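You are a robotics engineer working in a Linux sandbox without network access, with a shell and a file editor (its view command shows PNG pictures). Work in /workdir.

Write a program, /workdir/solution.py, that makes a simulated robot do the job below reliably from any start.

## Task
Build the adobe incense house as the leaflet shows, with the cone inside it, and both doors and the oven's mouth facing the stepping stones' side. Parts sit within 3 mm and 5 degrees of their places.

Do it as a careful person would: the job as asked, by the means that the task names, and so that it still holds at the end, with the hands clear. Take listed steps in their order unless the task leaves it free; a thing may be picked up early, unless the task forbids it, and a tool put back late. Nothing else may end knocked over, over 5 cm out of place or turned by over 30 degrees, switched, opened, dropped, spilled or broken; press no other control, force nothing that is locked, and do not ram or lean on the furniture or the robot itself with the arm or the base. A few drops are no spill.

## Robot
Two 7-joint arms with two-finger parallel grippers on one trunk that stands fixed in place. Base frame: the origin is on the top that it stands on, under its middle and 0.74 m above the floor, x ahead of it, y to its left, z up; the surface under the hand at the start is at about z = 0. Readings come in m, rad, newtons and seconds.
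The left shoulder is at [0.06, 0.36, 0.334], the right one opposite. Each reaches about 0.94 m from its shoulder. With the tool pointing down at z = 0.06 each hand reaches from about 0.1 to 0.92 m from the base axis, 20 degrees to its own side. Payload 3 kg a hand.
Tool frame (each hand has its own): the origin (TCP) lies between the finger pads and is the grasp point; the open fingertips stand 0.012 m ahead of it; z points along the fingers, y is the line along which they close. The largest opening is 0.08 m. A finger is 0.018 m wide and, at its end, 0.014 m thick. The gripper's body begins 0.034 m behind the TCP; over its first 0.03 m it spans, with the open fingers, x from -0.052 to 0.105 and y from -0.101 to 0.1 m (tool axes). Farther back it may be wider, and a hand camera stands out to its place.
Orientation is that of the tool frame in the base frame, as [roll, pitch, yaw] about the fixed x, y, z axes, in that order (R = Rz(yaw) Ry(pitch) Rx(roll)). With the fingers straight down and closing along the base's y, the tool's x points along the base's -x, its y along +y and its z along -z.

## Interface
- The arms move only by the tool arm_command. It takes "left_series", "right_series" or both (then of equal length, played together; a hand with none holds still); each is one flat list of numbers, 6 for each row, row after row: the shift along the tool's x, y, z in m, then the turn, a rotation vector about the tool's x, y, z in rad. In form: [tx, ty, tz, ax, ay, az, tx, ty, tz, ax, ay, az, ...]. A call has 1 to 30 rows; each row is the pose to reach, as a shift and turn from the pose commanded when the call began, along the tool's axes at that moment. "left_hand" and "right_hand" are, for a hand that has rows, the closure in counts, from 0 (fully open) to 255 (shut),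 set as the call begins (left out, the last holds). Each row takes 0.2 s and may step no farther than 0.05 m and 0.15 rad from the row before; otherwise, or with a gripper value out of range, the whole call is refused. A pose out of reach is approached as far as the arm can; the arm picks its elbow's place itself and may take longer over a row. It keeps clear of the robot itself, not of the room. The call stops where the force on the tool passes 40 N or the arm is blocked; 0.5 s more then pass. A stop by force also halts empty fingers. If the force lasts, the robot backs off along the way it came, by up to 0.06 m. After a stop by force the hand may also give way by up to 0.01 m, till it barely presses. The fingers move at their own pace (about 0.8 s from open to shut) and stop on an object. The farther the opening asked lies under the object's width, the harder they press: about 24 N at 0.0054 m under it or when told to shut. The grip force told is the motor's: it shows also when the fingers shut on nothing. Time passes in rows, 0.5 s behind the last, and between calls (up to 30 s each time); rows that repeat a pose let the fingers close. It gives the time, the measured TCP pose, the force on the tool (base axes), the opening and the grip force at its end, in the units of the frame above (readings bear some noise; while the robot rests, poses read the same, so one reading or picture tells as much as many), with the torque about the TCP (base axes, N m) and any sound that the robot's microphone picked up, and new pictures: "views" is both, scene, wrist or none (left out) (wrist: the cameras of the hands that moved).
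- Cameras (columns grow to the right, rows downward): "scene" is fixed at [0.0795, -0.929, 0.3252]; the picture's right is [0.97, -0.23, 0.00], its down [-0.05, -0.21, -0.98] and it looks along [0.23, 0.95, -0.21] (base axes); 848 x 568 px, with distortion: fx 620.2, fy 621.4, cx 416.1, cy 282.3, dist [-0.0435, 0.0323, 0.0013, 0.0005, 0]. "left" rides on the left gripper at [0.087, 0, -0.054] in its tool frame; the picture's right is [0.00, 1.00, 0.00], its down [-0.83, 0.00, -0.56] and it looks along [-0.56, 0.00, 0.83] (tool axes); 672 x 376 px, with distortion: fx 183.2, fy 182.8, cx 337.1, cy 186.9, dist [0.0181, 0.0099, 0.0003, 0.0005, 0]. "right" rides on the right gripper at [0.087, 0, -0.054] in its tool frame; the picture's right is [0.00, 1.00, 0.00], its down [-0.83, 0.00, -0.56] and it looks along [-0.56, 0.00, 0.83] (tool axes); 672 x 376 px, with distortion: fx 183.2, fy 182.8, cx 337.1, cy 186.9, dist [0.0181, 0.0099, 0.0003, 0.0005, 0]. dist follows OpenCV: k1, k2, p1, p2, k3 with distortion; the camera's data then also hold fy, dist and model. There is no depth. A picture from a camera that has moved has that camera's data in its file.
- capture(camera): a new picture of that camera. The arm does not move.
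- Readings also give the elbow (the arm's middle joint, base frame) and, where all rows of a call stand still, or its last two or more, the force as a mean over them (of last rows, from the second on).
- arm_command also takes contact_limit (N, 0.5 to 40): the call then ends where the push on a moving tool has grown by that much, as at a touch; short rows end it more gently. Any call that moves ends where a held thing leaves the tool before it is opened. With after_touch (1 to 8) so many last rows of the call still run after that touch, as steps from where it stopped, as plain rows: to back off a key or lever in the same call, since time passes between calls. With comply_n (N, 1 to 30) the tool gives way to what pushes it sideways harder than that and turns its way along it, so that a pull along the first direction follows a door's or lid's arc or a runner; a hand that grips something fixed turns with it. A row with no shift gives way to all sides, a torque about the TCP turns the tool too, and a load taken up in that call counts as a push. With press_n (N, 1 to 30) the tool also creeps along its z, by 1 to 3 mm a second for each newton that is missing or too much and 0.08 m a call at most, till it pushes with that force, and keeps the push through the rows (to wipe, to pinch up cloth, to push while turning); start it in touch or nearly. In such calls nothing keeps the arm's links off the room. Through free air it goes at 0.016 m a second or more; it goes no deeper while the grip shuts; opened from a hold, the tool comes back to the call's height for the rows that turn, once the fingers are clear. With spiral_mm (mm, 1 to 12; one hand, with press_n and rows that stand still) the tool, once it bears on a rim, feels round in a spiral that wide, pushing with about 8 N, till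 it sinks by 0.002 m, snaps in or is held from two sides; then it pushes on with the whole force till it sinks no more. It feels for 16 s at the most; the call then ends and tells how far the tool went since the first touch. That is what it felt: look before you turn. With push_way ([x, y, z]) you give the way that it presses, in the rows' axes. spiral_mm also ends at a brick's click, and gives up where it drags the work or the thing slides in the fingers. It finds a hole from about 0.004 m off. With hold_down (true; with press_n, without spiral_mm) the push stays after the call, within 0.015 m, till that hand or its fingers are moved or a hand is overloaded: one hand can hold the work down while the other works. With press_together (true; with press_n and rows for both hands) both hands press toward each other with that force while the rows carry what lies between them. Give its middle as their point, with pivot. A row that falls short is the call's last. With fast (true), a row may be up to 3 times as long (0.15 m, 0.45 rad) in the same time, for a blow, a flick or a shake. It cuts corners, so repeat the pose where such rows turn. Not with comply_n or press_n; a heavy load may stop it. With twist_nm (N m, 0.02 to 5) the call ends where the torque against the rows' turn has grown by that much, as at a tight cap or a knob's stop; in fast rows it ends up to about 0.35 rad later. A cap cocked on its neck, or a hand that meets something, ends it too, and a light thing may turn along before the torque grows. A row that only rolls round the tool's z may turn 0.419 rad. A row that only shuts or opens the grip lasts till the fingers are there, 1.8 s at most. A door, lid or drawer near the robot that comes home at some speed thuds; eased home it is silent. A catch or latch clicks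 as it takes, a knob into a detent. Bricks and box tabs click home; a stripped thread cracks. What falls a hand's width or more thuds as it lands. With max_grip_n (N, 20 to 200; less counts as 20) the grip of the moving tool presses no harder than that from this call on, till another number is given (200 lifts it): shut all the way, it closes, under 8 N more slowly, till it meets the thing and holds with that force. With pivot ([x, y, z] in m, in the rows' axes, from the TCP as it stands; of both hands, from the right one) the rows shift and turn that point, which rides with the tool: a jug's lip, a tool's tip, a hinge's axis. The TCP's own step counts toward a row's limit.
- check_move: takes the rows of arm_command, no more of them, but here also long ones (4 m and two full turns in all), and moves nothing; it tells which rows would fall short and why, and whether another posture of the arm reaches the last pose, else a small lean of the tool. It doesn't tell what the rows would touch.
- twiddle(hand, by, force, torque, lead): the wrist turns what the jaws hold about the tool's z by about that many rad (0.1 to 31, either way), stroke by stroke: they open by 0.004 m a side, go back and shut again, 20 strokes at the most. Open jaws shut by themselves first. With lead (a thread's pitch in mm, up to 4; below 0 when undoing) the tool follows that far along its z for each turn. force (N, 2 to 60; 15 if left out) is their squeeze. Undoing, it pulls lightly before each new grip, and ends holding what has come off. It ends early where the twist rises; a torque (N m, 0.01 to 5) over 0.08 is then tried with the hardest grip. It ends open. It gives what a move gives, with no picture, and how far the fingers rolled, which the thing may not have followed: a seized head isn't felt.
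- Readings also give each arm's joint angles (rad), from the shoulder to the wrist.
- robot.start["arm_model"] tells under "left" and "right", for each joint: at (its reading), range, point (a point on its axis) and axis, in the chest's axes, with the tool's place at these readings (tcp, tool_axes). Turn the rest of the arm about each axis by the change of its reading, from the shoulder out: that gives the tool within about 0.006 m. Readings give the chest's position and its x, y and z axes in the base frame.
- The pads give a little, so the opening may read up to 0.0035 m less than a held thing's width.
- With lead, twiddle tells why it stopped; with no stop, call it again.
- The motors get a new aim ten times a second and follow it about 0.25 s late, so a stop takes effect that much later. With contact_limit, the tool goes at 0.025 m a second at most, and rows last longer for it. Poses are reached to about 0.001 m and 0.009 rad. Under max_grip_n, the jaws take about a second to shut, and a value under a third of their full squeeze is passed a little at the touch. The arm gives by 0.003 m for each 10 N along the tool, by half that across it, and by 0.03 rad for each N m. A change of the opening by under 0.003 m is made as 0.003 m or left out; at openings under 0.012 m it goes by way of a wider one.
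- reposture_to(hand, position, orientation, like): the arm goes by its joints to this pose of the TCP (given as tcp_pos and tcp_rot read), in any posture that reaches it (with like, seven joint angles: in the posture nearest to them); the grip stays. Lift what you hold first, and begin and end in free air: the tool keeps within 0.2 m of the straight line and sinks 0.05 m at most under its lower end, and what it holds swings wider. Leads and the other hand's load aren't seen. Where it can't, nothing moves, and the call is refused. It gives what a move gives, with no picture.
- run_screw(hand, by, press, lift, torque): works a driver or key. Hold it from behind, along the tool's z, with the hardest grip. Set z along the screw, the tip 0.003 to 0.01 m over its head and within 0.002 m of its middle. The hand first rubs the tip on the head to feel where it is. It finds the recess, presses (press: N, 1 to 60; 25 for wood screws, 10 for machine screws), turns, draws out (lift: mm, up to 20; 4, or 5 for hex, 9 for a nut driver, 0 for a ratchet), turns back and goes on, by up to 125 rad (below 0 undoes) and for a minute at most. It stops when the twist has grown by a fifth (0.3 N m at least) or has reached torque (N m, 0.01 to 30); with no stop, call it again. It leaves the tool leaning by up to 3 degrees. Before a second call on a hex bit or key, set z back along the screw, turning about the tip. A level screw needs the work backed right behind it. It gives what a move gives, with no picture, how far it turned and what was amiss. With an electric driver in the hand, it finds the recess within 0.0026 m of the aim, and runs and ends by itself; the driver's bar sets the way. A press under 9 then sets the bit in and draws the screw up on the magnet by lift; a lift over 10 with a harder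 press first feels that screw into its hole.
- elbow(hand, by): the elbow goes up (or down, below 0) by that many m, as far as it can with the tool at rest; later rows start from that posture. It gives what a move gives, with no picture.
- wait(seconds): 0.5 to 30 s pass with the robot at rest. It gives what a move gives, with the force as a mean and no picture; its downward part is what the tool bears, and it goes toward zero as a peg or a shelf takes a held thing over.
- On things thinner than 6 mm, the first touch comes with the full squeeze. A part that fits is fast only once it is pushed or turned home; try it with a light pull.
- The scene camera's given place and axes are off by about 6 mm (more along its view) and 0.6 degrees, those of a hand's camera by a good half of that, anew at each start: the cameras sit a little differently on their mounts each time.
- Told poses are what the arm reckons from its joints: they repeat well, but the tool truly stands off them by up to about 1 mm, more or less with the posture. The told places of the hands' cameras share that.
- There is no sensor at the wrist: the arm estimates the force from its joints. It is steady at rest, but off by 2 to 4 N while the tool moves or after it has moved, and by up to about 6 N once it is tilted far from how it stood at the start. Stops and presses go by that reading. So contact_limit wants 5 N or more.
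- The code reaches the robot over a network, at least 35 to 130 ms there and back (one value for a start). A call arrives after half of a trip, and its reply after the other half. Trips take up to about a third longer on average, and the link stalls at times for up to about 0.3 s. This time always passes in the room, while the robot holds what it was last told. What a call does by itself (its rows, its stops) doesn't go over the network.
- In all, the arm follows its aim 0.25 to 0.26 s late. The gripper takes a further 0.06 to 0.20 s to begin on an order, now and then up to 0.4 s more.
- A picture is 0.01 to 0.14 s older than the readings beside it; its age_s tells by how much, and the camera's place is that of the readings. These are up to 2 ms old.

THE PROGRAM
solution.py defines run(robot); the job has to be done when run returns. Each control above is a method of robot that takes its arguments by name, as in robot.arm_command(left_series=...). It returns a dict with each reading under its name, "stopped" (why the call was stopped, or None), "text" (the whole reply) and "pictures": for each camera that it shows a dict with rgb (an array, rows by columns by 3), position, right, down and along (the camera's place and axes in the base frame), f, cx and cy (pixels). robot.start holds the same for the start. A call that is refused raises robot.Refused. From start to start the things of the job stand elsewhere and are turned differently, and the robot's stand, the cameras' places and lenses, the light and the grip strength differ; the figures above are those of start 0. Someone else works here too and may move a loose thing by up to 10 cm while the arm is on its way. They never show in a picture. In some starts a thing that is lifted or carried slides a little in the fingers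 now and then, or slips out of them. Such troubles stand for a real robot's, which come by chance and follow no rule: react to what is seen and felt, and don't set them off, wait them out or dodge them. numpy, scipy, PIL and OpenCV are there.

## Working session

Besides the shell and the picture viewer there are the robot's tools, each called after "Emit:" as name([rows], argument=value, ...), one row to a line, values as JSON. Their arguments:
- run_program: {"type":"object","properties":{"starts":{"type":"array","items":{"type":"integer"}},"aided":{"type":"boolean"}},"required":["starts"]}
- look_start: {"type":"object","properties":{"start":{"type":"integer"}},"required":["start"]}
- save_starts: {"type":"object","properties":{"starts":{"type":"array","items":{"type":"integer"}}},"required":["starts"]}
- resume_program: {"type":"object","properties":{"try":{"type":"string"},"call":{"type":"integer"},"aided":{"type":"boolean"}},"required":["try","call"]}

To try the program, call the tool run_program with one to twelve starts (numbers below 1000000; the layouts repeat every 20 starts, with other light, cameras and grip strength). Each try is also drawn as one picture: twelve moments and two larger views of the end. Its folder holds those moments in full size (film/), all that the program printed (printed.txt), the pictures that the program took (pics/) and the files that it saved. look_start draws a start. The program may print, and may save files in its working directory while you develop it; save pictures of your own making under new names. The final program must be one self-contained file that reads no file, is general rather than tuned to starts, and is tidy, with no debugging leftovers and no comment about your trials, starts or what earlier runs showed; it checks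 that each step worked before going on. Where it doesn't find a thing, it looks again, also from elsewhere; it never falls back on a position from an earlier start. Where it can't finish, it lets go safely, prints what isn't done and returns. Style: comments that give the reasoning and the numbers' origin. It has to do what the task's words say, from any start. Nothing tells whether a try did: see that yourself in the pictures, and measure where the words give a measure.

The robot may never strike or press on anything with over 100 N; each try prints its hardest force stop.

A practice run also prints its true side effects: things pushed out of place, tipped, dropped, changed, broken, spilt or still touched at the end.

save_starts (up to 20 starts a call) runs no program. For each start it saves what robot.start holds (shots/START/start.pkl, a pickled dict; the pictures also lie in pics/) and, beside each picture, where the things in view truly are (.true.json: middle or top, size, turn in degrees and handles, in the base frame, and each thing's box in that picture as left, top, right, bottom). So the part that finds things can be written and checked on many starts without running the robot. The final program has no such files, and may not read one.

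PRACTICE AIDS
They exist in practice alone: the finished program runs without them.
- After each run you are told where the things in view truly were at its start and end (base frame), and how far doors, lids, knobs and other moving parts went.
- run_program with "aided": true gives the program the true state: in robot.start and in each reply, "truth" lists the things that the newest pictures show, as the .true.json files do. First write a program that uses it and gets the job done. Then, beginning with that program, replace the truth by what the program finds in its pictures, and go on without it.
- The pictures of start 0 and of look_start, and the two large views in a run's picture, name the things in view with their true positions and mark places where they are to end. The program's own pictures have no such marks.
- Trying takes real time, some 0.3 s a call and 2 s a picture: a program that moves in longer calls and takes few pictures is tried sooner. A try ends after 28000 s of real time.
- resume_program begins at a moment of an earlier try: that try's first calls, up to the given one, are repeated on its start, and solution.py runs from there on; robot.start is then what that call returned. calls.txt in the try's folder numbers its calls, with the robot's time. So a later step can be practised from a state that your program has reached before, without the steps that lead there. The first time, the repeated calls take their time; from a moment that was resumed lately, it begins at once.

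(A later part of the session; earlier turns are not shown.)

```bash
cd /workdir && cat src/d_view.py
```

```text
# ----------------------------------------------------------------------------
# Pictures, and fitting shapes to their edges
# ----------------------------------------------------------------------------

TONE_AXES = np.array([[1, 0, -1], [-0.5, 1, -0.5], [1 / 3, 1 / 3, 1 / 3]], np.float32)
# The range of warmth, greenness and brightness that each material shows, in light and shade.
COLOURS = {
    "table": ((-0.15, 0.06), (-0.05, 0.05), (-0.9, 0.5)),
    "cream": ((0.055, 0.26), (-0.04, 0.06), (-0.8, 2.0)),
    "sand": ((0.24, 0.57), (0.012, 0.12), (-0.7, 1.2)),
    "adobe": ((0.54, 1.15), (0.005, 0.13), (-1.3, 0.5)),
    "tile": ((0.72, 1.45), (-0.17, -0.022), (-1.5, 0.3)),
    "timber": ((0.32, 1.0), (-0.06, 0.055), (-1.6, -0.2)),
    "char": ((0.1, 0.85), (-0.18, 0.03), (-3.5, -0.62)),
    "shade": ((-0.25, 0.5), (-0.2, 0.2), (-3.5, -0.6)),
    "blue": ((-2.2, -0.4), (-0.25, 0.13), (-2.2, 0.4)),
    "teal": ((-2.0, -0.05), (0.14, 0.9), (-1.8, 0.3)),
    "green": ((-0.1, 0.55), (0.18, 1.2), (-1.8, 0.3)),
}


def membership(colour, tones):
    """How well tones fit a material: 1 well inside its ranges, a half on their borders."""
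    share = 1.0
    for axis, (bounds, softness) in enumerate(zip(COLOURS[colour], (0.025, 0.025, 0.15))):
        for bound, sign in zip(bounds, (1, -1)):
            share = share * np.clip(0.5 + sign * (tones[..., axis] - bound) / (softness + 0.15 * abs(bound)), 0, 1)
    return share


def tool_pose(reply, hand):
    return pose(reply[hand + "_tcp_pos"], Rotation.from_euler("xyz", reply[hand + "_tcp_rot"]).as_rotvec())


class Mount:
    """Where a hand camera sits on its tool: as told at the start, and a correction to that.

    Camera poses are reckoned from the tool's reading, so that what is seen and what is
    commanded share one and the same error of the arm."""

    def __init__(self, start, hand):
        picture = start["pictures"][hand]
        axes = np.c_[picture["right"], picture["down"], picture["along"]]
        self.told = inverse(tool_pose(start, hand)) @ pose(picture["position"], Rotation.from_matrix(axes).as_rotvec())
        self.error = np.eye(4)


class View:
    def __init__(self, reply, hand, mount):
        picture = reply["pictures"][hand]
        self.hand, self.mount = hand, mount
        self.rgb = picture["rgb"]
        self.focal = np.array([picture["f"], picture.get("fy", picture["f"])])
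        self.middle = np.array([picture["cx"], picture["cy"]])
        self.distortion = np.array(picture.get("dist", np.zeros(5)), float)
        self.tool = tool_pose(reply, hand)
        self.opening = reply[hand + "_grip_width"]
        self.tones = self.measure_tones()

    def measure_tones(self):
        """Warmth, greenness and brightness of each pixel, as logarithms against the table's grey.

        This takes out the camera's colour cast and exposure. The table is the coolest
        large surface in the room."""
        smooth = cv2.GaussianBlur(self.rgb.astype(np.float32), (0, 0), 0.8)
        pixels = np.mgrid[4:smooth.shape[1]:8, 4:smooth.shape[0]:8].reshape(2, -1).T
        rays = self.rays(pixels)
        spots = self.eye + rays * (self.eye[2] / np.maximum(-rays[:, 2:], 1e-3))
        chosen = (spots[:, 0] > -0.1) & (spots[:, 0] < 0.7) & (np.abs(spots[:, 1]) < 0.6)
        chosen &= cast(BODY + hand_things(self.tool, self.opening), self.eye, rays)[1] < 0
        colours = smooth[pixels[:, 1], pixels[:, 0]][chosen if chosen.sum() > 50 else slice(None)] + 1
        warmth = np.log(colours[:, 0] / colours[:, 2])
        grey = np.median(colours[warmth > -0.5] if (warmth > -0.5).any() else colours, axis=0)
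        centre = np.percentile(np.maximum(warmth, -0.3), 12)
        for _ in range(3):
            near = np.abs(warmth - centre) < 0.035
            if near.any():
                centre, grey = np.median(warmth[near]), np.median(colours[near], axis=0)
        self.grey = grey
        return np.log(smooth / grey + 0.05).astype(np.float32) @ TONE_AXES.T

    @property
    def camera(self):
        return self.tool @ self.mount.told @ self.mount.error

    @property
    def eye(self):
        return self.camera[:3, 3]

    def project(self, points):
        """Pixels of base-frame points; far outside the picture for those behind the camera."""
        local = apply(inverse(self.camera), points)
        flat = np.clip(local[..., :2] / np.maximum(local[..., 2:], 1e-4), -4, 4)
        flat[local[..., 2] < 0.005] = 4
        x, y = flat[..., 0], flat[..., 1]
        k1, k2, p1, p2, k3 = self.distortion
        r2 = np.minimum(x * x + y * y, 5.0)
        radial = 1 + r2 * (k1 + r2 * (k2 + r2 * k3))
        bent = np.stack([x * radial + 2 * p1 * x * y + p2 * (r2 + 2 * x * x),
                         y * radial + p1 * (r2 + 2 * y * y) + 2 * p2 * x * y], -1)
        return bent * self.focal + self.middle

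    def rays(self, pixels):
        flat = (np.asarray(pixels, float).reshape(-1, 1, 2) - self.middle) / self.focal
        flat = cv2.undistortPoints(flat, np.eye(3), self.distortion).reshape(-1, 2)
        return unit(np.c_[flat, np.ones(len(flat))]) @ self.camera[:3, :3].T

    def inside(self, pixels, margin=0):
        size = np.array(self.rgb.shape[1::-1])
        return ((pixels >= margin) & (pixels <= size - 1 - margin)).all(-1)


def sample(image, pixels):
    """Bilinear values of an image at an array of pixels, zero outside it."""
    flat = pixels.reshape(-1, 2).astype(np.float32)
    count = len(flat)
    flat = np.resize(flat, (count // 1024 + 1, 1024, 2))
    values = cv2.remap(image, flat, None, cv2.INTER_LINEAR).reshape(-1, *image.shape[2:])
    return values[:count].reshape(pixels.shape[:-1] + image.shape[2:])


def visible_outline(view, thing, others, spacing=3.0):
    """Points about `spacing` pixels apart on those edges of a thing that the view shows.

    Gives the points, a direction along the edge and one away from the material (all in the
    thing's frame) and the material's colour."""
    eye = apply(inverse(thing.at), view.eye)
    pixel = 1 / view.focal[0]
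    found = []
    for number, item in enumerate(thing.shape.pieces + thing.shape.marks):
        start, end, outward = item.outline(eye)
        if not len(start):
            continue
        middle = (start + end) / 2 - eye
        length = np.linalg.norm(np.cross(end - start, unit(middle)), axis=1) / np.linalg.norm(middle, axis=1)
        total = np.r_[0, np.cumsum(length / pixel)]
        stations = np.arange(spacing / 2, total[-1], spacing)
        edge = np.searchsorted(total, stations) - 1
        share = (stations - total[edge]) / (total[edge + 1] - total[edge])
        found.append((start[edge] + share[:, None] * (end - start)[edge], unit(end - start)[edge], outward[edge],
                      np.full(len(edge), item.colour, object), np.full(len(edge), isinstance(item, Mark)),
                      np.full(len(edge), number)))
    if not found:
        return [np.zeros((0, 3))] * 3 + [np.zeros(0, object), np.zeros(0, bool), np.zeros(0, int)]
    found = [np.concatenate(column) for column in zip(*found)]
    found = [column[view.inside(view.project(apply(thing.at, found[0])), 4)] for column in found]
    points, _, outward, _, is_mark, _ = found
    distance = np.linalg.norm(points - eye, axis=1)
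    scene = [thing] + others + BODY + hand_things(view.tool, view.opening)
    keep = np.ones(len(points), bool)
    for offset in (-2.0, 1.0, 3.0):
        rays = unit(apply(thing.at, points + outward * (offset * pixel * distance)[:, None]) - view.eye)
        depth, index, _ = cast(scene, view.eye, rays)
        if offset < 0:
            keep &= (index == 0) & (~is_mark | (depth > distance - 5 * MM))
        else:
            # Beside an outline there has to be background, not more of the same thing.
            keep &= np.where(index == 0, is_mark | (depth > distance + 15 * MM), depth > distance - 2 * MM)
    return [column[keep] for column in found]


# Brightness, and two colour differences that count 2.5 times as much: shadows change
# brightness alone, the edge of a part nearly always changes colour too.
EDGE_AXES = np.array([[1 / 3, 1 / 3, 1 / 3], [1.25, -1.25, 0], [0.625, 0.625, -1.25]], np.float32)


def measure_edges(view, thing, outline, reach):
    """Look across each outline point, `reach` pixels either way, for the likeliest edge."""
    points, along, outward, colours, is_mark, _ = outline
    pixels = view.project(apply(thing.at, points))
    tangent = unit(view.project(apply(thing.at, points + along * 1e-4)) - pixels)
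    normal = tangent[:, ::-1] * (1, -1)
    normal *= np.sign((normal * (view.project(apply(thing.at, points + outward * 1e-4)) - pixels)).sum(1))[:, None]
    steps = np.arange(-reach - 3, reach + 3.1, 0.5)
    line = pixels[:, None] + normal[:, None] * steps[:, None]
    image = view.rgb.astype(np.float32)
    profile = sum(sample(image, line + tangent[:, None] * side) for side in (-1, 0, 1)) / 3
    change = (profile[:, 4:] - profile[:, :-4]) @ EDGE_AXES.T
    steps, line = steps[2:-2], line[:, 2:-2]
    slope = np.linalg.norm(change, axis=2)
    strength = slope / (ndimage.uniform_filter1d(profile.mean(2), 9, axis=1)[:, 2:-2] + 30)
    score = np.minimum(strength, 0.25) * np.exp(-0.5 * (steps / reach) ** 2)
    score *= view.inside(line, 2) & (strength > 0.04) & (np.abs(steps) <= reach)
    score *= (slope >= np.roll(slope, 1, 1)) & (slope > np.roll(slope, -1, 1))
    score[is_mark] *= change[is_mark, :, 0] + 0.3 * change[is_mark, :, 1] < 0
    for colour in set(colours) & set(COLOURS):
        own = colours == colour
        score[own] *= 0.25 + membership(colour, sample(view.tones, line[own] - 2 * normal[own, None]))
    score[colours == "pad"] *= change[colours == "pad", :, 0] > 12
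    best = np.clip(score.argmax(1), 1, len(steps) - 2)
    rows = np.arange(len(best))
    before, peak, after = (slope[rows, best + k] for k in (-1, 0, 1))
    offset = steps[best] + 0.25 * (after - before) / np.maximum(2 * peak - before - after, 1e-6)
    weight = np.minimum(strength[rows, best] / 0.15, 1) * (score[rows, best] > 0)
    return normal, pixels + normal * np.where(weight > 0, offset, 0)[:, None], weight


class Freedom:
    """Things that may move together, about the axes of a frame, by about the given spreads."""

    def __init__(self, things, frame, shifts, turns):
        self.things, self.frame = list(things), frame.copy()
        self.spread = np.r_[shifts, turns].astype(float) + 1e-7
        self.total = np.zeros(6)

    def move(self, step):
        change = self.frame @ pose(step[:3], step[3:]) @ inverse(self.frame)
        self.frame = change @ self.frame
        for thing in self.things:
            thing.at = change @ thing.at
        self.total += step


def pad_outline(view):
    """Points on the four clean edges of each dark finger pad, in the tool frame."""
    tip, heel, far_heel = PAD_CORNERS * MM + (0, view.opening / 2, 0)
    inward = np.array([0, -6 * MM, 0])
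    edges = [(tip + inward, tip, (0, 0, 1)), (tip, heel, (0, 1, 0)),
             (heel, far_heel, (0, 1, 0)), (far_heel, far_heel + inward, (0, 0, -1))]
    columns = [], [], []
    for (start, end, outward), side in itertools.product(np.array(edges), (1, -1)):
        for share in np.linspace(0.2, 0.8, 8):
            for column, value in zip(columns, (start + share * (end - start), unit(end - start), outward)):
                column.append(value * (1, side, 1))
    count = len(columns[0])
    return [np.array(column) for column in columns] + [np.full(count, "pad", object), np.zeros(count, bool), np.zeros(count, int)]


def fit(views, freedoms, others=(), reaches=(8, 4, 2.5, 2), mount_spread=None):
    """Move the things till their outlines lie on the pictures' edges (robust Gauss-Newton).

    With mount_spread the camera's mount is solved for too, tied to the tool by the finger pads.
    Each freedom is left with `seen` (outline points in view), `support` (the share of them
    that lie on an edge) and `sigma` (how well each of its axes is fixed)."""
    things = [thing for freedom in freedoms for thing in freedom.things]
    calibrating = mount_spread is not None
    spread = np.concatenate([f.spread for f in freedoms] + [mount_spread] * calibrating)
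    total = np.concatenate([f.total for f in freedoms] + [np.zeros(6)] * calibrating)
    for reach in reaches:
        batches = []
        for view in views:
            outlines = [(number, thing, visible_outline(view, thing, [t for t in things + list(others) if t is not thing]))
                        for number, freedom in enumerate(freedoms) for thing in freedom.things]
            if calibrating:
                outlines.append((None, Thing("pads", None, view.tool), pad_outline(view)))
            batches += [(view, number, thing, outline[0], *measure_edges(view, thing, outline, reach))
                        for number, thing, outline in outlines if len(outline[0])]
        for softness in (1.0, 0.5, 0.3, 0.3):
            normal_matrix, pull = np.diag(spread ** -2.0), -total / spread ** 2
            tally = np.zeros((len(freedoms), 2))
            for view, number, thing, points, normal, target, weight in batches:
                world, camera = apply(thing.at, points), view.camera
                miss = ((target - view.project(world)) * normal).sum(1)
                local = apply(inverse(camera), world)
                scaled = normal * view.focal / local[:, 2:]
                gradient = np.c_[scaled, -(scaled * local[:, :2]).sum(1) / local[:, 2]]
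                rows = np.zeros((len(points), len(spread) // 6, 6))
                if number is not None:
                    frame = freedoms[number].frame
                    own = gradient @ camera[:3, :3].T @ frame[:3, :3]
                    rows[:, number] = np.c_[own, np.cross(apply(inverse(frame), world), own)]
                    tally[number] += len(points), ((weight > 0) & (np.abs(miss) < 1.3)).sum()
                if calibrating:
                    rows[:, -1] = -np.c_[gradient, np.cross(local, gradient)]
                rows = rows.reshape(len(points), -1)
                # Neighbouring points err together, so each counts as good to one pixel only.
                trust = weight / (1 + (miss / max(reach * softness, 0.6)) ** 2) ** 2
                normal_matrix += (rows.T * trust) @ rows
                pull += rows.T @ (trust * miss)
            step = np.linalg.solve(normal_matrix, pull)
            total += step
            for freedom, own_step in zip(freedoms, step.reshape(-1, 6)):
                freedom.move(own_step)
            if calibrating:
                views[0].mount.error = views[0].mount.error @ pose(step[-6:-3], step[-3:])
    sigmas = np.sqrt(np.diag(np.linalg.inv(normal_matrix))).reshape(-1, 6)
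    for freedom, (seen, matched), sigma in zip(freedoms, tally, sigmas):
        freedom.seen, freedom.support, freedom.sigma = seen, matched / max(seen, 1), sigma
```

```bash
cd /workdir && cat src/e_find.py dev/dl.py dev/t10.py
```

```text
# ----------------------------------------------------------------------------
# Finding things
# ----------------------------------------------------------------------------

class Overview:
    """A view redrawn without distortion, so that a level plane maps to it by a homography."""

    def __init__(self, view):
        self.view = view
        self.lens = np.array([[view.focal[0], 0, view.middle[0]], [0, view.focal[1], view.middle[1]], [0, 0, 1]])
        self.size = view.rgb.shape[1::-1]
        self.tones = cv2.undistort(view.tones, self.lens, view.distortion)
        self.filled = cv2.undistort(np.ones(view.rgb.shape[:2], np.float32), self.lens, view.distortion) > 0.99
        self.covers = {}

    def cover(self, things):
        """A picture of the height at which each sight line meets one of these things."""
        view, (width, height) = self.view, self.size
        pixels = np.mgrid[:height // 4, :width // 4][::-1].reshape(2, -1).T * 4 + 1.5
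        rays = unit(np.c_[(pixels - view.middle) / view.focal, np.ones(len(pixels))]) @ view.camera[:3, :3].T
        depth = np.full(len(rays), np.inf)
        for thing in things + BODY + hand_things(view.tool, view.opening):
            key = id(thing.shape), thing.at.tobytes()
            if key not in self.covers:
                self.covers[key] = cast([thing], view.eye, rays)[0].astype(np.float32)
            depth = np.minimum(depth, self.covers[key])
        heights = np.where(np.isfinite(depth), view.eye[2] + rays[:, 2] * np.minimum(depth, 9), -1)
        heights = ndimage.maximum_filter(np.where(rays[:, 2] < -0.1, heights, 1).reshape(height // 4, width // 4), 3)
        return np.where(self.filled, cv2.resize(heights, self.size, interpolation=cv2.INTER_NEAREST), 1).astype(np.float32)

    def level(self, image, xs, ys, z, outside):
        """What the image shows at the cells of a level grid."""
        grid = np.array([[xs[1] - xs[0], 0, xs[0]], [0, ys[1] - ys[0], ys[0]], [0, 0, z], [0, 0, 1]])
        homography = self.lens @ inverse(self.view.camera)[:3] @ grid
        return cv2.warpPerspective(image, homography, (len(xs), len(ys)), None,
                                   cv2.INTER_LINEAR | cv2.WARP_INVERSE_MAP, borderValue=outside)


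def section(things, z, half, cell):
    """The colours of some things where a level plane cuts them, on a square grid of cells."""
    axis = np.arange(-half, half + 1) * cell
    points = np.stack(np.broadcast_arrays(axis[None], axis[:, None], z), -1)
    colours = np.full(points.shape[:2], "", "U8")
    for thing in things:
        own = apply(inverse(thing.at), points)
        for piece in thing.shape.pieces:
            near = ((own >= piece.points.min(0)) & (own <= piece.points.max(0))).all(-1)
            near[near] = (own[near] @ piece.planes[:, :3].T + piece.planes[:, 3]).max(1) < 0
            colours[near] = piece.colour
    return colours


def propose(overviews, things, others, area, turns, count=3):
    """The likeliest places (score, pose) in an area (x0, x1, y0, y1) for a rigid group of things.

    A point inside a thing has its colour from every side; a point just beside it has
    another colour from at least one side. Level sections are scored that way at every
    place and turn."""
    points = np.vstack([apply(thing.at, thing.shape.points) for thing in things])
    radius = np.linalg.norm(points[:, :2], axis=1).max()
    cell = 3 * MM if radius < 80 * MM else 5 * MM
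    half = int((radius + 10 * MM) / cell) + 1
    xs, ys = (np.arange(low - half * cell, high + half * cell, cell) for low, high in (area[:2], area[2:]))
    covers = [overview.cover(others) for overview in overviews]
    size = [fft.next_fast_len(len(axis), True) for axis in (ys, xs)]
    maps, layers = {}, []
    for z in points[:, 2].min() + np.ptp(points[:, 2]) * np.array([0.18, 0.3, 0.65, 0.95]):
        weights = []
        for overview, cover in zip(overviews, covers):
            eye, along = overview.view.eye, overview.view.camera[:3, 2]
            dx, dy, dz = np.float32(xs - eye[0])[None], np.float32(ys - eye[1])[:, None], z - eye[2]
            clear = (overview.level(cover, xs, ys, z, 1) < z) & (dx * along[0] + dy * along[1] + dz * along[2] > 0.01)
            weights.append(clear * 0.3 ** 2 / np.maximum(dx ** 2 + dy ** 2 + dz ** 2, 0.15 ** 2))
        weights = np.float32(weights)
        # The section is cut three times finer than the grid, so that thin things keep their weight.
        colours = section(things, z, 3 * half + 1, cell / 3)
        for colour in sorted(set(np.unique(colours)) & set(COLOURS)):
            if colour not in maps:
                maps[colour] = [np.float32(membership(colour, overview.tones)) for overview in overviews]
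            shares = np.array([overview.level(image, xs, ys, z, 0) for overview, image in zip(overviews, maps[colour])])
            inside = (shares * weights).sum(0) / (weights.sum(0) + 0.15 * np.sqrt(len(overviews)))
            beside = np.where(weights.any(0), 1 - np.where(weights > 0, shares, 1).min(0), 0.7)
            away = ndimage.distance_transform_edt(colours != colour) * cell / 3
            masks = [cv2.blur(np.float32(mask), (3, 3)) for mask in (away == 0, (away > 2 * MM) & (away < 9 * MM))]
            share = (away == 0).sum() / np.isin(colours, list(COLOURS)).sum()
            layers.append((min(1, 0.15 + share), fft.rfft2(np.float32([inside, beside]), size), masks))
    best = np.zeros((len(ys) - 2 * half, len(xs) - 2 * half))
    best_turn = np.zeros_like(best)
    for turn in turns:
        matrix = cv2.getRotationMatrix2D((3 * half + 1.0,) * 2, -turn / DEG, 1)
        total = 0
        for weight, spectra, masks in layers:
            kernels = np.array([cv2.warpAffine(mask, matrix, mask.shape)[1::3, 1::3] for mask in masks])
            kernels /= kernels.sum((1, 2), keepdims=True) + 1e-6
            means = fft.irfft2(spectra * fft.rfft2(kernels, size).conj(), size)
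            total = total + weight * np.log(means[:, :best.shape[0], :best.shape[1]].prod(0) + 0.1)
        total = np.exp(total / sum(layer[0] for layer in layers)) - 0.1
        best_turn[total > best] = turn
        best = np.maximum(best, total)
    found = []
    for _ in range(count):
        row, column = np.unravel_index(best.argmax(), best.shape)
        found.append((best[row, column], flat_pose(xs[column + half], ys[row + half], best_turn[row, column])))
        cv2.circle(best, (int(column), int(row)), half, 0, -1)
    return found


def colour_match(views, things, others):
    """For each colour of the things: how many pixels should show it, and the share that do."""
    tally = {}
    for view in views:
        pixels = view.project(np.vstack([apply(thing.at, thing.shape.points) for thing in things]))
        low, high = np.maximum(pixels.min(0), 1), np.minimum(pixels.max(0), np.array(view.rgb.shape[1::-1]) - 2)
        if (high - low).min() < 2:
            continue
        step = max(1.0, np.sqrt(np.prod(high - low) / 2500))
        pixels = np.mgrid[low[0]:high[0]:step, low[1]:high[1]:step].reshape(2, -1).T
        _, index, colours = cast(things + others + BODY + hand_things(view.tool, view.opening), view.eye, view.rays(pixels))
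        own = (index >= 0) & (index < len(things))
        for colour in set(colours[own]) & set(COLOURS):
            shares = membership(colour, sample(view.tones, pixels[own & (colours == colour)]))
            tally[colour] = tally.get(colour, 0) + np.array([len(shares), shares.sum()]) * step ** 2
    return {colour: (area, matched / area) for colour, (area, matched) in tally.items()}


def nearest_views(views, things, others, count):
    """The views that show the most of the things' outlines."""
    centre = np.mean([thing.centre for thing in things], axis=0)
    views = [view for view in views if view.inside(view.project(centre), -60)]
    shown = [sum(len(visible_outline(view, thing, others, 6)[0]) for thing in things) for view in views]
    return [views[number] for number in np.argsort(shown)[::-1][:count] if shown[number] > 2]


def settle(views, things, others, slack=5 * MM, reaches=(6, 4, 2.5, 2)):
    """Fit a group that rests on something level; gives the share of its outline that is borne out."""
    freedom = Freedom(things, flat_pose(*things[0].centre[:2]), (slack, slack, 0.6 * MM), (0, 0, 8 * DEG))
    if views:
        fit(views, [freedom], others, reaches)
    return freedom.support if views and freedom.seen >= 12 else 0.0


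def locate(overviews, things, others, area, turns, sketch=None, count=5):
    """The group at its best-supported place in the area, and that support.

    The true place has at least 70 % of its outline on edges; look-alikes stay well under that."""
    views = [overview.view for overview in overviews]
    best = None, 0.0
    proposals = propose(overviews, sketch or things, others, area, turns, count)
    for score, at in proposals:
        if score < max(0.2, 0.65 * proposals[0][0]) or best[1] > 0.75:
            break
        trial = [thing.moved(at @ thing.at) for thing in things]
        support = settle(nearest_views(views, trial, others, 5), trial, others)
        if support > best[1]:
            best = trial, support
    return best


def heading_margin(views, thing, others, ways):
    """Turn the thing to the best of so many headings that look alike; gives the lead of that one.

    What tells them apart are small edges (a door, a mouth, the spigot's hole): each outline
    point counts for a heading if it lies on an edge and against it if not."""
    turns = np.arange(ways) * 2 * np.pi / ways
    scores = np.zeros(ways)
    for (number, turn), view in itertools.product(enumerate(turns), views):
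        trial = thing.moved(thing.at @ flat_pose(0, 0, turn))
        outline = visible_outline(view, trial, others, 1.5)
        if len(outline[0]):
            scores[number] += (measure_edges(view, trial, outline, 1.5)[2] - 0.4) @ np.where(outline[4], 1, 0.4)
    best = scores.argmax()
    thing.at = thing.at @ flat_pose(0, 0, turns[best])
    return scores[best] - scores[np.abs(wrap(turns - turns[best])) > 45 * DEG].max()
import glob,pickle,sys,json,time
for f in sorted(glob.glob('/workdir/src/*.py')): exec(compile(open(f).read(),f,'exec'))
np.set_printoptions(precision=2,suppress=True,linewidth=200)
def vec(T): return np.r_[T[:3,3]*1000,Rotation.from_matrix(T[:3,:3]).as_rotvec()/DEG]
def draw(view,things,others=(),scale=2,crop=None,gain=1.2,edges=True):
    im=cv2.resize(np.clip(view.rgb[...,::-1]*float(gain),0,255).astype('uint8'),None,fx=scale,fy=scale,interpolation=cv2.INTER_CUBIC)
    allp=[]
    for t in things:
        o=visible_outline(view,t,[u for u in list(things)+list(others) if u is not t])
        if not len(o[0]): continue
        px=view.project(apply(t.at,o[0])); n,tg,w=measure_edges(view,t,o,2); allp.append(px)
        for p,q,ww in zip(px,tg,w):
            ok=ww>0 and np.linalg.norm(p-q)<1.3
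            cv2.circle(im,tuple(int(round(v*16)) for v in (p+0.5)*scale-0.5),10 if scale<3 else 16,(0,255,0) if ok else (255,0,255),-1,cv2.LINE_AA,4)
    if crop:
        c=np.vstack(allp) if allp else np.array([[336,188.]]); c=(c.min(0)+c.max(0))/2*scale
        im=cv2.getRectSubPix(im,crop,tuple(np.round(c)+0.5))
    return im
def sheet(ims,n,name='/workdir/pics/a.png'):
    ims=list(ims)+[np.zeros_like(ims[0])]*(-len(ims)%n)
    cv2.imwrite(name,np.vstack([np.hstack(ims[k:k+n]) for k in range(0,len(ims),n)]))
def truth_of(L):
    T={}
    for l in L:
        for t in l[2].get('truth',[]): T[(t['name'],tuple(t['centre']))]=t
    return list(T.values())
MS=np.r_[[5*MM]*3,[0.5*DEG]*3]; SS=np.r_[[0.3*MM]*3,[0.05*DEG]*3]
def calibrate_log(L,M=None,verbose=False):
    t=[t for t in truth_of(L) if 'plinth' in t['name']][0]
    M={h:Mount([r for _,hh,r in L if hh==h and h in r['pictures']][0],h) for h in SIDE}; out={}
    for h in SIDE:
        V=[View(r,hh,M[hh]) for tag,hh,r in L if tag in('calib','clay yard plinth') and hh==h and hh in r['pictures']]
        P=Thing('plinth',PLINTH,flat_pose(*t['centre'][:2],t['yaw']*DEG))
        fr=Freedom([P],P.at,(0.01,0.01,0.0007),(0.15*DEG,0.15*DEG,0.1)); fit(V,[fr],reaches=(16,12,8,6,4,3,2,2),mount_spread=MS)
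        out[h]=(V,P,fr)
        if verbose: print(h,vec(M[h].error),fr.total*([1000]*3+[57.3]*3),fr.seen,round(fr.support,2))
    return M,out
def ortho(v,T,o,ex,ey,ur,vr,res,grid=5,gain=1.3):
    us=np.arange(ur[0],ur[1],res); vs=np.arange(vr[1],vr[0],-res)
    u,w=np.meshgrid(us,vs); P=np.array(o)+u[...,None]*np.array(ex)+w[...,None]*np.array(ey)
    uv=v.project(apply(T,P*MM)).astype('f'); im=cv2.remap(np.ascontiguousarray(v.rgb[...,::-1]),uv[...,0],uv[...,1],cv2.INTER_CUBIC)
    im=np.clip(im*gain,0,255).astype('uint8'); ov=im.copy()
    for g in np.arange(np.ceil(ur[0]/grid),ur[1]/grid)*grid:
        x=int(round((g-ur[0])/res)); cv2.line(ov,(x,0),(x,im.shape[0]),(255,255,0) if g%10==0 else (128,128,128),1)
    for g in np.arange(np.ceil(vr[0]/grid),vr[1]/grid)*grid:
        y=int(round((vr[1]-g)/res)); cv2.line(ov,(0,y),(im.shape[1],y),(255,255,0) if g%10==0 else (128,128,128),1)
    im=cv2.addWeighted(im,0.75,ov,0.25,0)
    for g in np.arange(np.ceil(ur[0]/10),ur[1]/10)*10: cv2.putText(im,f'{g:.0f}',(int((g-ur[0])/res)+1,10),0,0.35,(0,255,255))
    for g in np.arange(np.ceil(vr[0]/10),vr[1]/10)*10: cv2.putText(im,f'{g:.0f}',(0,int((vr[1]-g)/res)-1),0,0.35,(0,255,255))
    return im
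def tpose(t,z=0): return flat_pose(*t['centre'][:2],t['yaw']*DEG,z)
X_,Y_,Z_=np.eye(3)
def load(f,tags=None,calibrated=True):
    C=pickle.load(open('/workdir/dev/cache.pkl','rb')); L=pickle.load(open(f,'rb'))
    M={h:Mount([r for _,hh,r in L if hh==h and h in r['pictures']][0],h) for h in SIDE}
    if calibrated:
        for h in M: M[h].error=C[f][0][h]
    V=[]
    for tag,h,r in L:
        if h in r['pictures'] and (tags is None or tag in tags):
            v=View(r,h,M[h]); v.tag=tag; V.append(v)
    return V,C[f][1]
LOGS=sorted(glob.glob('runs/00[789]_*/log.pkl'))
KIND={'clay yard plinth':('plinth',0,0),'door wall':('door wall',9,0),'plain wall':('plain wall',9,0),'short wall':('short wall',9,0),'roof beam':('beam',14,0),'flat roof':('roof',0,0),'upper room':('room',0,0),
'chimney pot':('chimney',0,0),'incense holder':('holder',0,0),'incense cone':('cone',0,0),'dome oven':('oven',0,0),'clay cactus':('cactus',0,0),'slotted drying block':('rack',0,0),'ribbed drying board':('board',0,90),
'extruder barrel':('barrel',0,0),'adobe house leaflet':('leaflet',0,90),'extruder leaflet':('leaflet',0,90)}
def scene(T):
    S=[]
    for t in T:
        if t['name'] in KIND:
            k,z,a=KIND[t['name']]; at=tpose(t,z*MM)@flat_pose(0,0,a*DEG)
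            S.append(make(k,at@flat_pose(-0.0965,0) if k=='leaflet' else at))
    return S
PLINTH=SHAPES['plinth']
exec(open('/workdir/dev/dl.py').read())
I=np.eye(4)
SK=[Thing('l',Shape([block((-24,24),(-235,235),(0,4),'table'),block((0,25),(-210,210),(0,4),'cream')]),I)]
G={'leaflet':[make('leaflet',I)],'leaflet2':[make('leaflet',I)],'plinth':[make('plinth',I)],
'rack':[make('rack',I),make('door wall',flat_pose(0,-.044,0,.009)),make('plain wall',flat_pose(0,0,0,.009))]+[make('short wall',flat_pose(x,.044,0,.009)) for x in(-.036,.036)],
'board':[make('board',I)]+[make('beam',flat_pose(0,y,0,.014)) for y in(-.038,0,.038)]}
for k in('barrel','roof','room','cactus','oven','holder','chimney','cone'): G[k]=[make(k,I)]
WAYS={'door wall':2,'roof':2,'room':4,'cactus':2,'oven':36}
for f in LOGS[int(sys.argv[1])::int(sys.argv[2])]:
    V,T=load(f,['survey','calib']); S=scene(T); O=[Overview(v) for v in V]; others=[]; s=f[9:-8]; t0=time.time()
    for k,g in G.items():
        lf='leaf' in k
        turns=np.arange(-15,16,3) if lf else [0] if k in('barrel','holder','chimney','cone','oven') else np.arange(0,360,10)
        P,sup=locate(O,g,others,(0.35,0.62,-0.9,0.4) if lf else (0.0,0.62,-0.56,0.55),np.array(turns)*DEG,SK if lf else None)
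        if P is None: s+=f' {k} NONE'; continue
        e=min([vec(inverse(t.at)@P[0].at) for t in S if t.name==P[0].name],key=lambda e:np.abs(e[:2]).sum())
        if k=='leaflet2': s+=f' L2 {sup:.2f} {vec(P[0].at)[:2].round()}'
        elif sup<0.78 or np.hypot(*e[:2])>3: s+=f' [{k} {sup:.2f} {np.hypot(*e[:2]):.0f}]'
        if sup>0.65: others+=P
    for t in others:
        if t.name in WAYS:
            o=[u for u in others if u is not t]; vs=nearest_views(V,[t],o,6); m=heading_margin(vs,t,o,WAYS[t.name]); settle(vs,[t],o)
            e=vec(inverse([u for u in S if u.name==t.name][0].at)@t.at); s+=f' {t.name[:4]} {m:.0f}:{e[5]:.0f}°'
    print(s,round(time.time()-t0),'s',flush=True)
```

```bash
cd /workdir && cat dev/xarm.py dev/e5.py
```

```text
import numpy as np, cv2, pickle, time
from scipy.spatial.transform import Rotation
SIDE={'left':1,'right':-1}
FLIP=np.diag([-1.,1,-1])
def tool_axes(s):
    return Rotation.from_euler('ZYX',[s[3],-s[4],s[5]]).as_matrix()@FLIP
class Arm:
    def __init__(s,robot,hand):
        s.robot,s.hand=robot,hand; s.reply=robot.start; s.aim=np.zeros(6); s.aim=s.where()
    def where(s):
        R=Rotation.from_euler('xyz',s.reply[s.hand+'_tcp_rot']).as_matrix()
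        e=Rotation.from_matrix(R@FLIP).as_euler('ZYX')
        return np.r_[s.reply[s.hand+'_tcp_pos'],s.aim[3]+(e[0]-s.aim[3]+np.pi)%(2*np.pi)-np.pi,-e[1],e[2]]
    def go(s,*wps,step=0.045,**kw):
        seq=[];a=s.aim
        for b in wps:
            b=np.r_[b,np.zeros(6-len(b))]; n=max(1,int(np.ceil(max(np.linalg.norm(b[:3]-a[:3])/step,np.linalg.norm(b[3:]-a[3:])/0.13))))
            seq+=[a+(b-a)*i/n for i in range(1,n+1)]; a=b
        while seq:
            part,seq=seq[:30],seq[30:]; R0=tool_axes(s.aim); rows=[]
            for q in part: rows+=list(R0.T@(q[:3]-s.aim[:3]))+list(Rotation.from_matrix(R0.T@tool_axes(q)).as_rotvec())
            s.reply=s.robot.arm_command(**{s.hand+'_series':[float(v) for v in rows]},**(kw if not seq else {}))
            s.aim=q; w=s.where()
            if s.reply['stopped'] or np.linalg.norm(w[:3]-q[:3])>0.004 or np.linalg.norm(w[3:]-q[3:])>0.03:
                print('STOP',s.hand,q.round(3),w.round(3),s.reply['stopped'],s.reply[s.hand+'_joint angles']); s.aim=w; break
        return s.reply
SH={'left':np.array([0.06,0.36]),'right':np.array([0.06,-0.36])}
def boxpts(lo,hi,d=0.008):
    ax=[np.linspace(a,b,max(2,int((b-a)/d)+2)) for a,b in zip(lo,hi)]
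    g=np.stack(np.meshgrid(*ax,indexing='ij'),-1).reshape(-1,3)
    return g[((g==lo)|(g==hi)).any(1)]
GP=np.vstack([boxpts([-.032,-.101,-.105],[.032,.101,-.034]),boxpts([-.052,-.022,-.085],[-.03,.022,-.04]),boxpts([.03,-.016,-.09],[.11,.016,-.045]),
 boxpts([-.01,.04,-.034],[.01,.062,.012]),boxpts([-.01,-.062,-.034],[.01,-.04,.012]),boxpts([-.07,-.07,-.25],[.07,.07,-.105],0.02)])
def clear(p,R,truth):
    P=GP@R.T+p; m=P[:,2].min()
    for t in truth:
        a=np.radians(t['yaw']); c,s=np.cos(a),np.sin(a); d=P-t['centre']
        q=np.stack([d[:,0]*c+d[:,1]*s,-d[:,0]*s+d[:,1]*c,d[:,2]],1)
        e=np.abs(q)-np.array(t['size'])/2
        dist=np.linalg.norm(np.maximum(e,0),axis=1)+np.minimum(e.max(1),0)
        if 'leaflet' in t['name']: dist=np.maximum(dist,-(q[:,1]+0.0965)*0.89+P[:,2]*0.454)
        m=min(m,dist.min())
    for b in SH.values(): m=min(m,(np.linalg.norm(P[:,:2]-b,axis=1)-0.12).min())
    m=min(m,(np.linalg.norm(P[:,:2],axis=1)-0.08).min())
    m=min(m,(np.maximum(-0.44-P[:,1],0)>0).astype(float).dot(P[:,2]<0.12)*-1+1)
    return m
def wrap_head(h,p,yaw):
    az=np.arctan2(p[1]-SH[h][1],p[0]-SH[h][0]); mid=az+(0.785 if h=='right' else -0.785)
    y=mid+(yaw-mid+np.pi)%(2*np.pi)-np.pi
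    return y if abs(y-mid)<2.6 else None
def run(robot):
    arms={h:Arm(robot,h) for h in SIDE}; log=[]; truth=robot.start['truth']
    PARK={h:[0.38,0.66*g,0.36,0.5*g] for h,g in SIDE.items()}
    for h,a in arms.items():
        a.go(np.r_[a.aim[:2],0.36],[0.45,a.aim[1],0.36],PARK[h]) if a.aim[1]*SIDE[h]>0.15 else None
    for h,a in arms.items():
        if abs(a.aim[1])<0.6: a.go(np.r_[a.aim[:2],0.36],[0.45,a.aim[1],0.36],PARK[h])
    pl=[t for t in truth if 'plinth' in t['name']]
    r=np.radians
    for h,a in arms.items():
        g=SIDE[h]
        for x,y,z,hd,t in [(0.42,0.47,0.27,0,-15),(0.45,0.28,0.27,0,-25),(0.45,0.09,0.27,0,-25),(0.27,0.06,0.2,0,-30),(0.29,0.2,0.2,-20,-30),(0.36,0.33,0.2,-80,-10)]:
            rep=a.go([x,y*g,z,r(hd)*g,r(t)],views='wrist'); log.append(('survey',h,rep))
            pl+=[t for t in rep['truth'] if 'plinth' in t['name']]
        c=pl[-1]['centre']
        a.go([c[0],c[1],0.18,r(40)*g])
        for hd in (40,-50,-140):
            rep=a.go([c[0],c[1],0.10,r(hd)*g],views='wrist'); log.append(('calib',h,rep))
        a.go([c[0],c[1],0.2,r(-140)*g],[0.42,0.3*g,0.3,0],PARK[h])
    T={}
    for l in log:
        for t in l[2]['truth']: T[(t['name'],tuple(t['centre']))]=t
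    truth=list(T.values())
    for h,a in arms.items():
        if not SIDEVIEWS: break
        g=SIDE[h]
        for t in truth:
            if not any(k in t['name'] for k in('flat roof','room','chimney','incense','oven','cactus','short','beam')): continue
            c=np.array(t['centre']); 
            if 'beam' in t['name'] and any(l[0]==t['name'] for l in log): continue
            d=c[:2]-SH[h]; az=np.arctan2(d[1],d[0])
            if not 0.36<np.linalg.norm(d)<0.75: continue
            cands=[]
            for k in range(4):
                yw=az+(r(t['yaw']+90*k)-az+np.pi)%(2*np.pi)-np.pi
                if abs(yw-az)>1.3: continue
                for tilt in (56,48):
                    s6=np.r_[0,0,0,yw,r(tilt),0]; R=tool_axes(s6)
                    for dist in (0.06,0.075,0.09):
                        for zc in (0.032,0.045,0.06):
                            s6=s6.copy(); s6[:3]=np.r_[c[:2]-dist*np.array([np.cos(yw),np.sin(yw)]),zc]-R@np.array([0.087,0,-0.054])
                            if min(clear(s6[:3]+[0,0,u],R,truth) for u in(0,0.03,0.06,0.1))>0.008: cands.append((dist+zc-(k==1)*0.03,s6))
            for _,s6 in sorted(cands,key=lambda c:c[0])[:1]:
                robot.reposture_to(hand=h,position=[0.42,0.3*g,0.33],orientation=[np.pi,0,np.pi],like=[0.17,-0.6,0,2.6,0,1.1,0.17]); a.aim=np.r_[0.42,0.3*g,0.33,0,0,0]
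                up=s6+[0,0,0.12,0,0,0]; mid=np.r_[min(up[0],0.42),up[1],0.28,up[3:]]
                rep=a.go(mid,up); 
                if np.allclose(a.aim,up):
                    rep=a.go(s6,views='wrist')
                    if h in rep['pictures']: log.append((t['name'],h,rep))
                a.go(a.aim+[0,0,0.12,0,0,0],mid,[0.42,0.3*g,0.33])
        a.go(PARK[h],**{h+'_hand':255}); log.append(('shut',h,a.go(PARK[h][:3]+[0],views='wrist')))
    pickle.dump(log,open('log.pkl','wb'))
```

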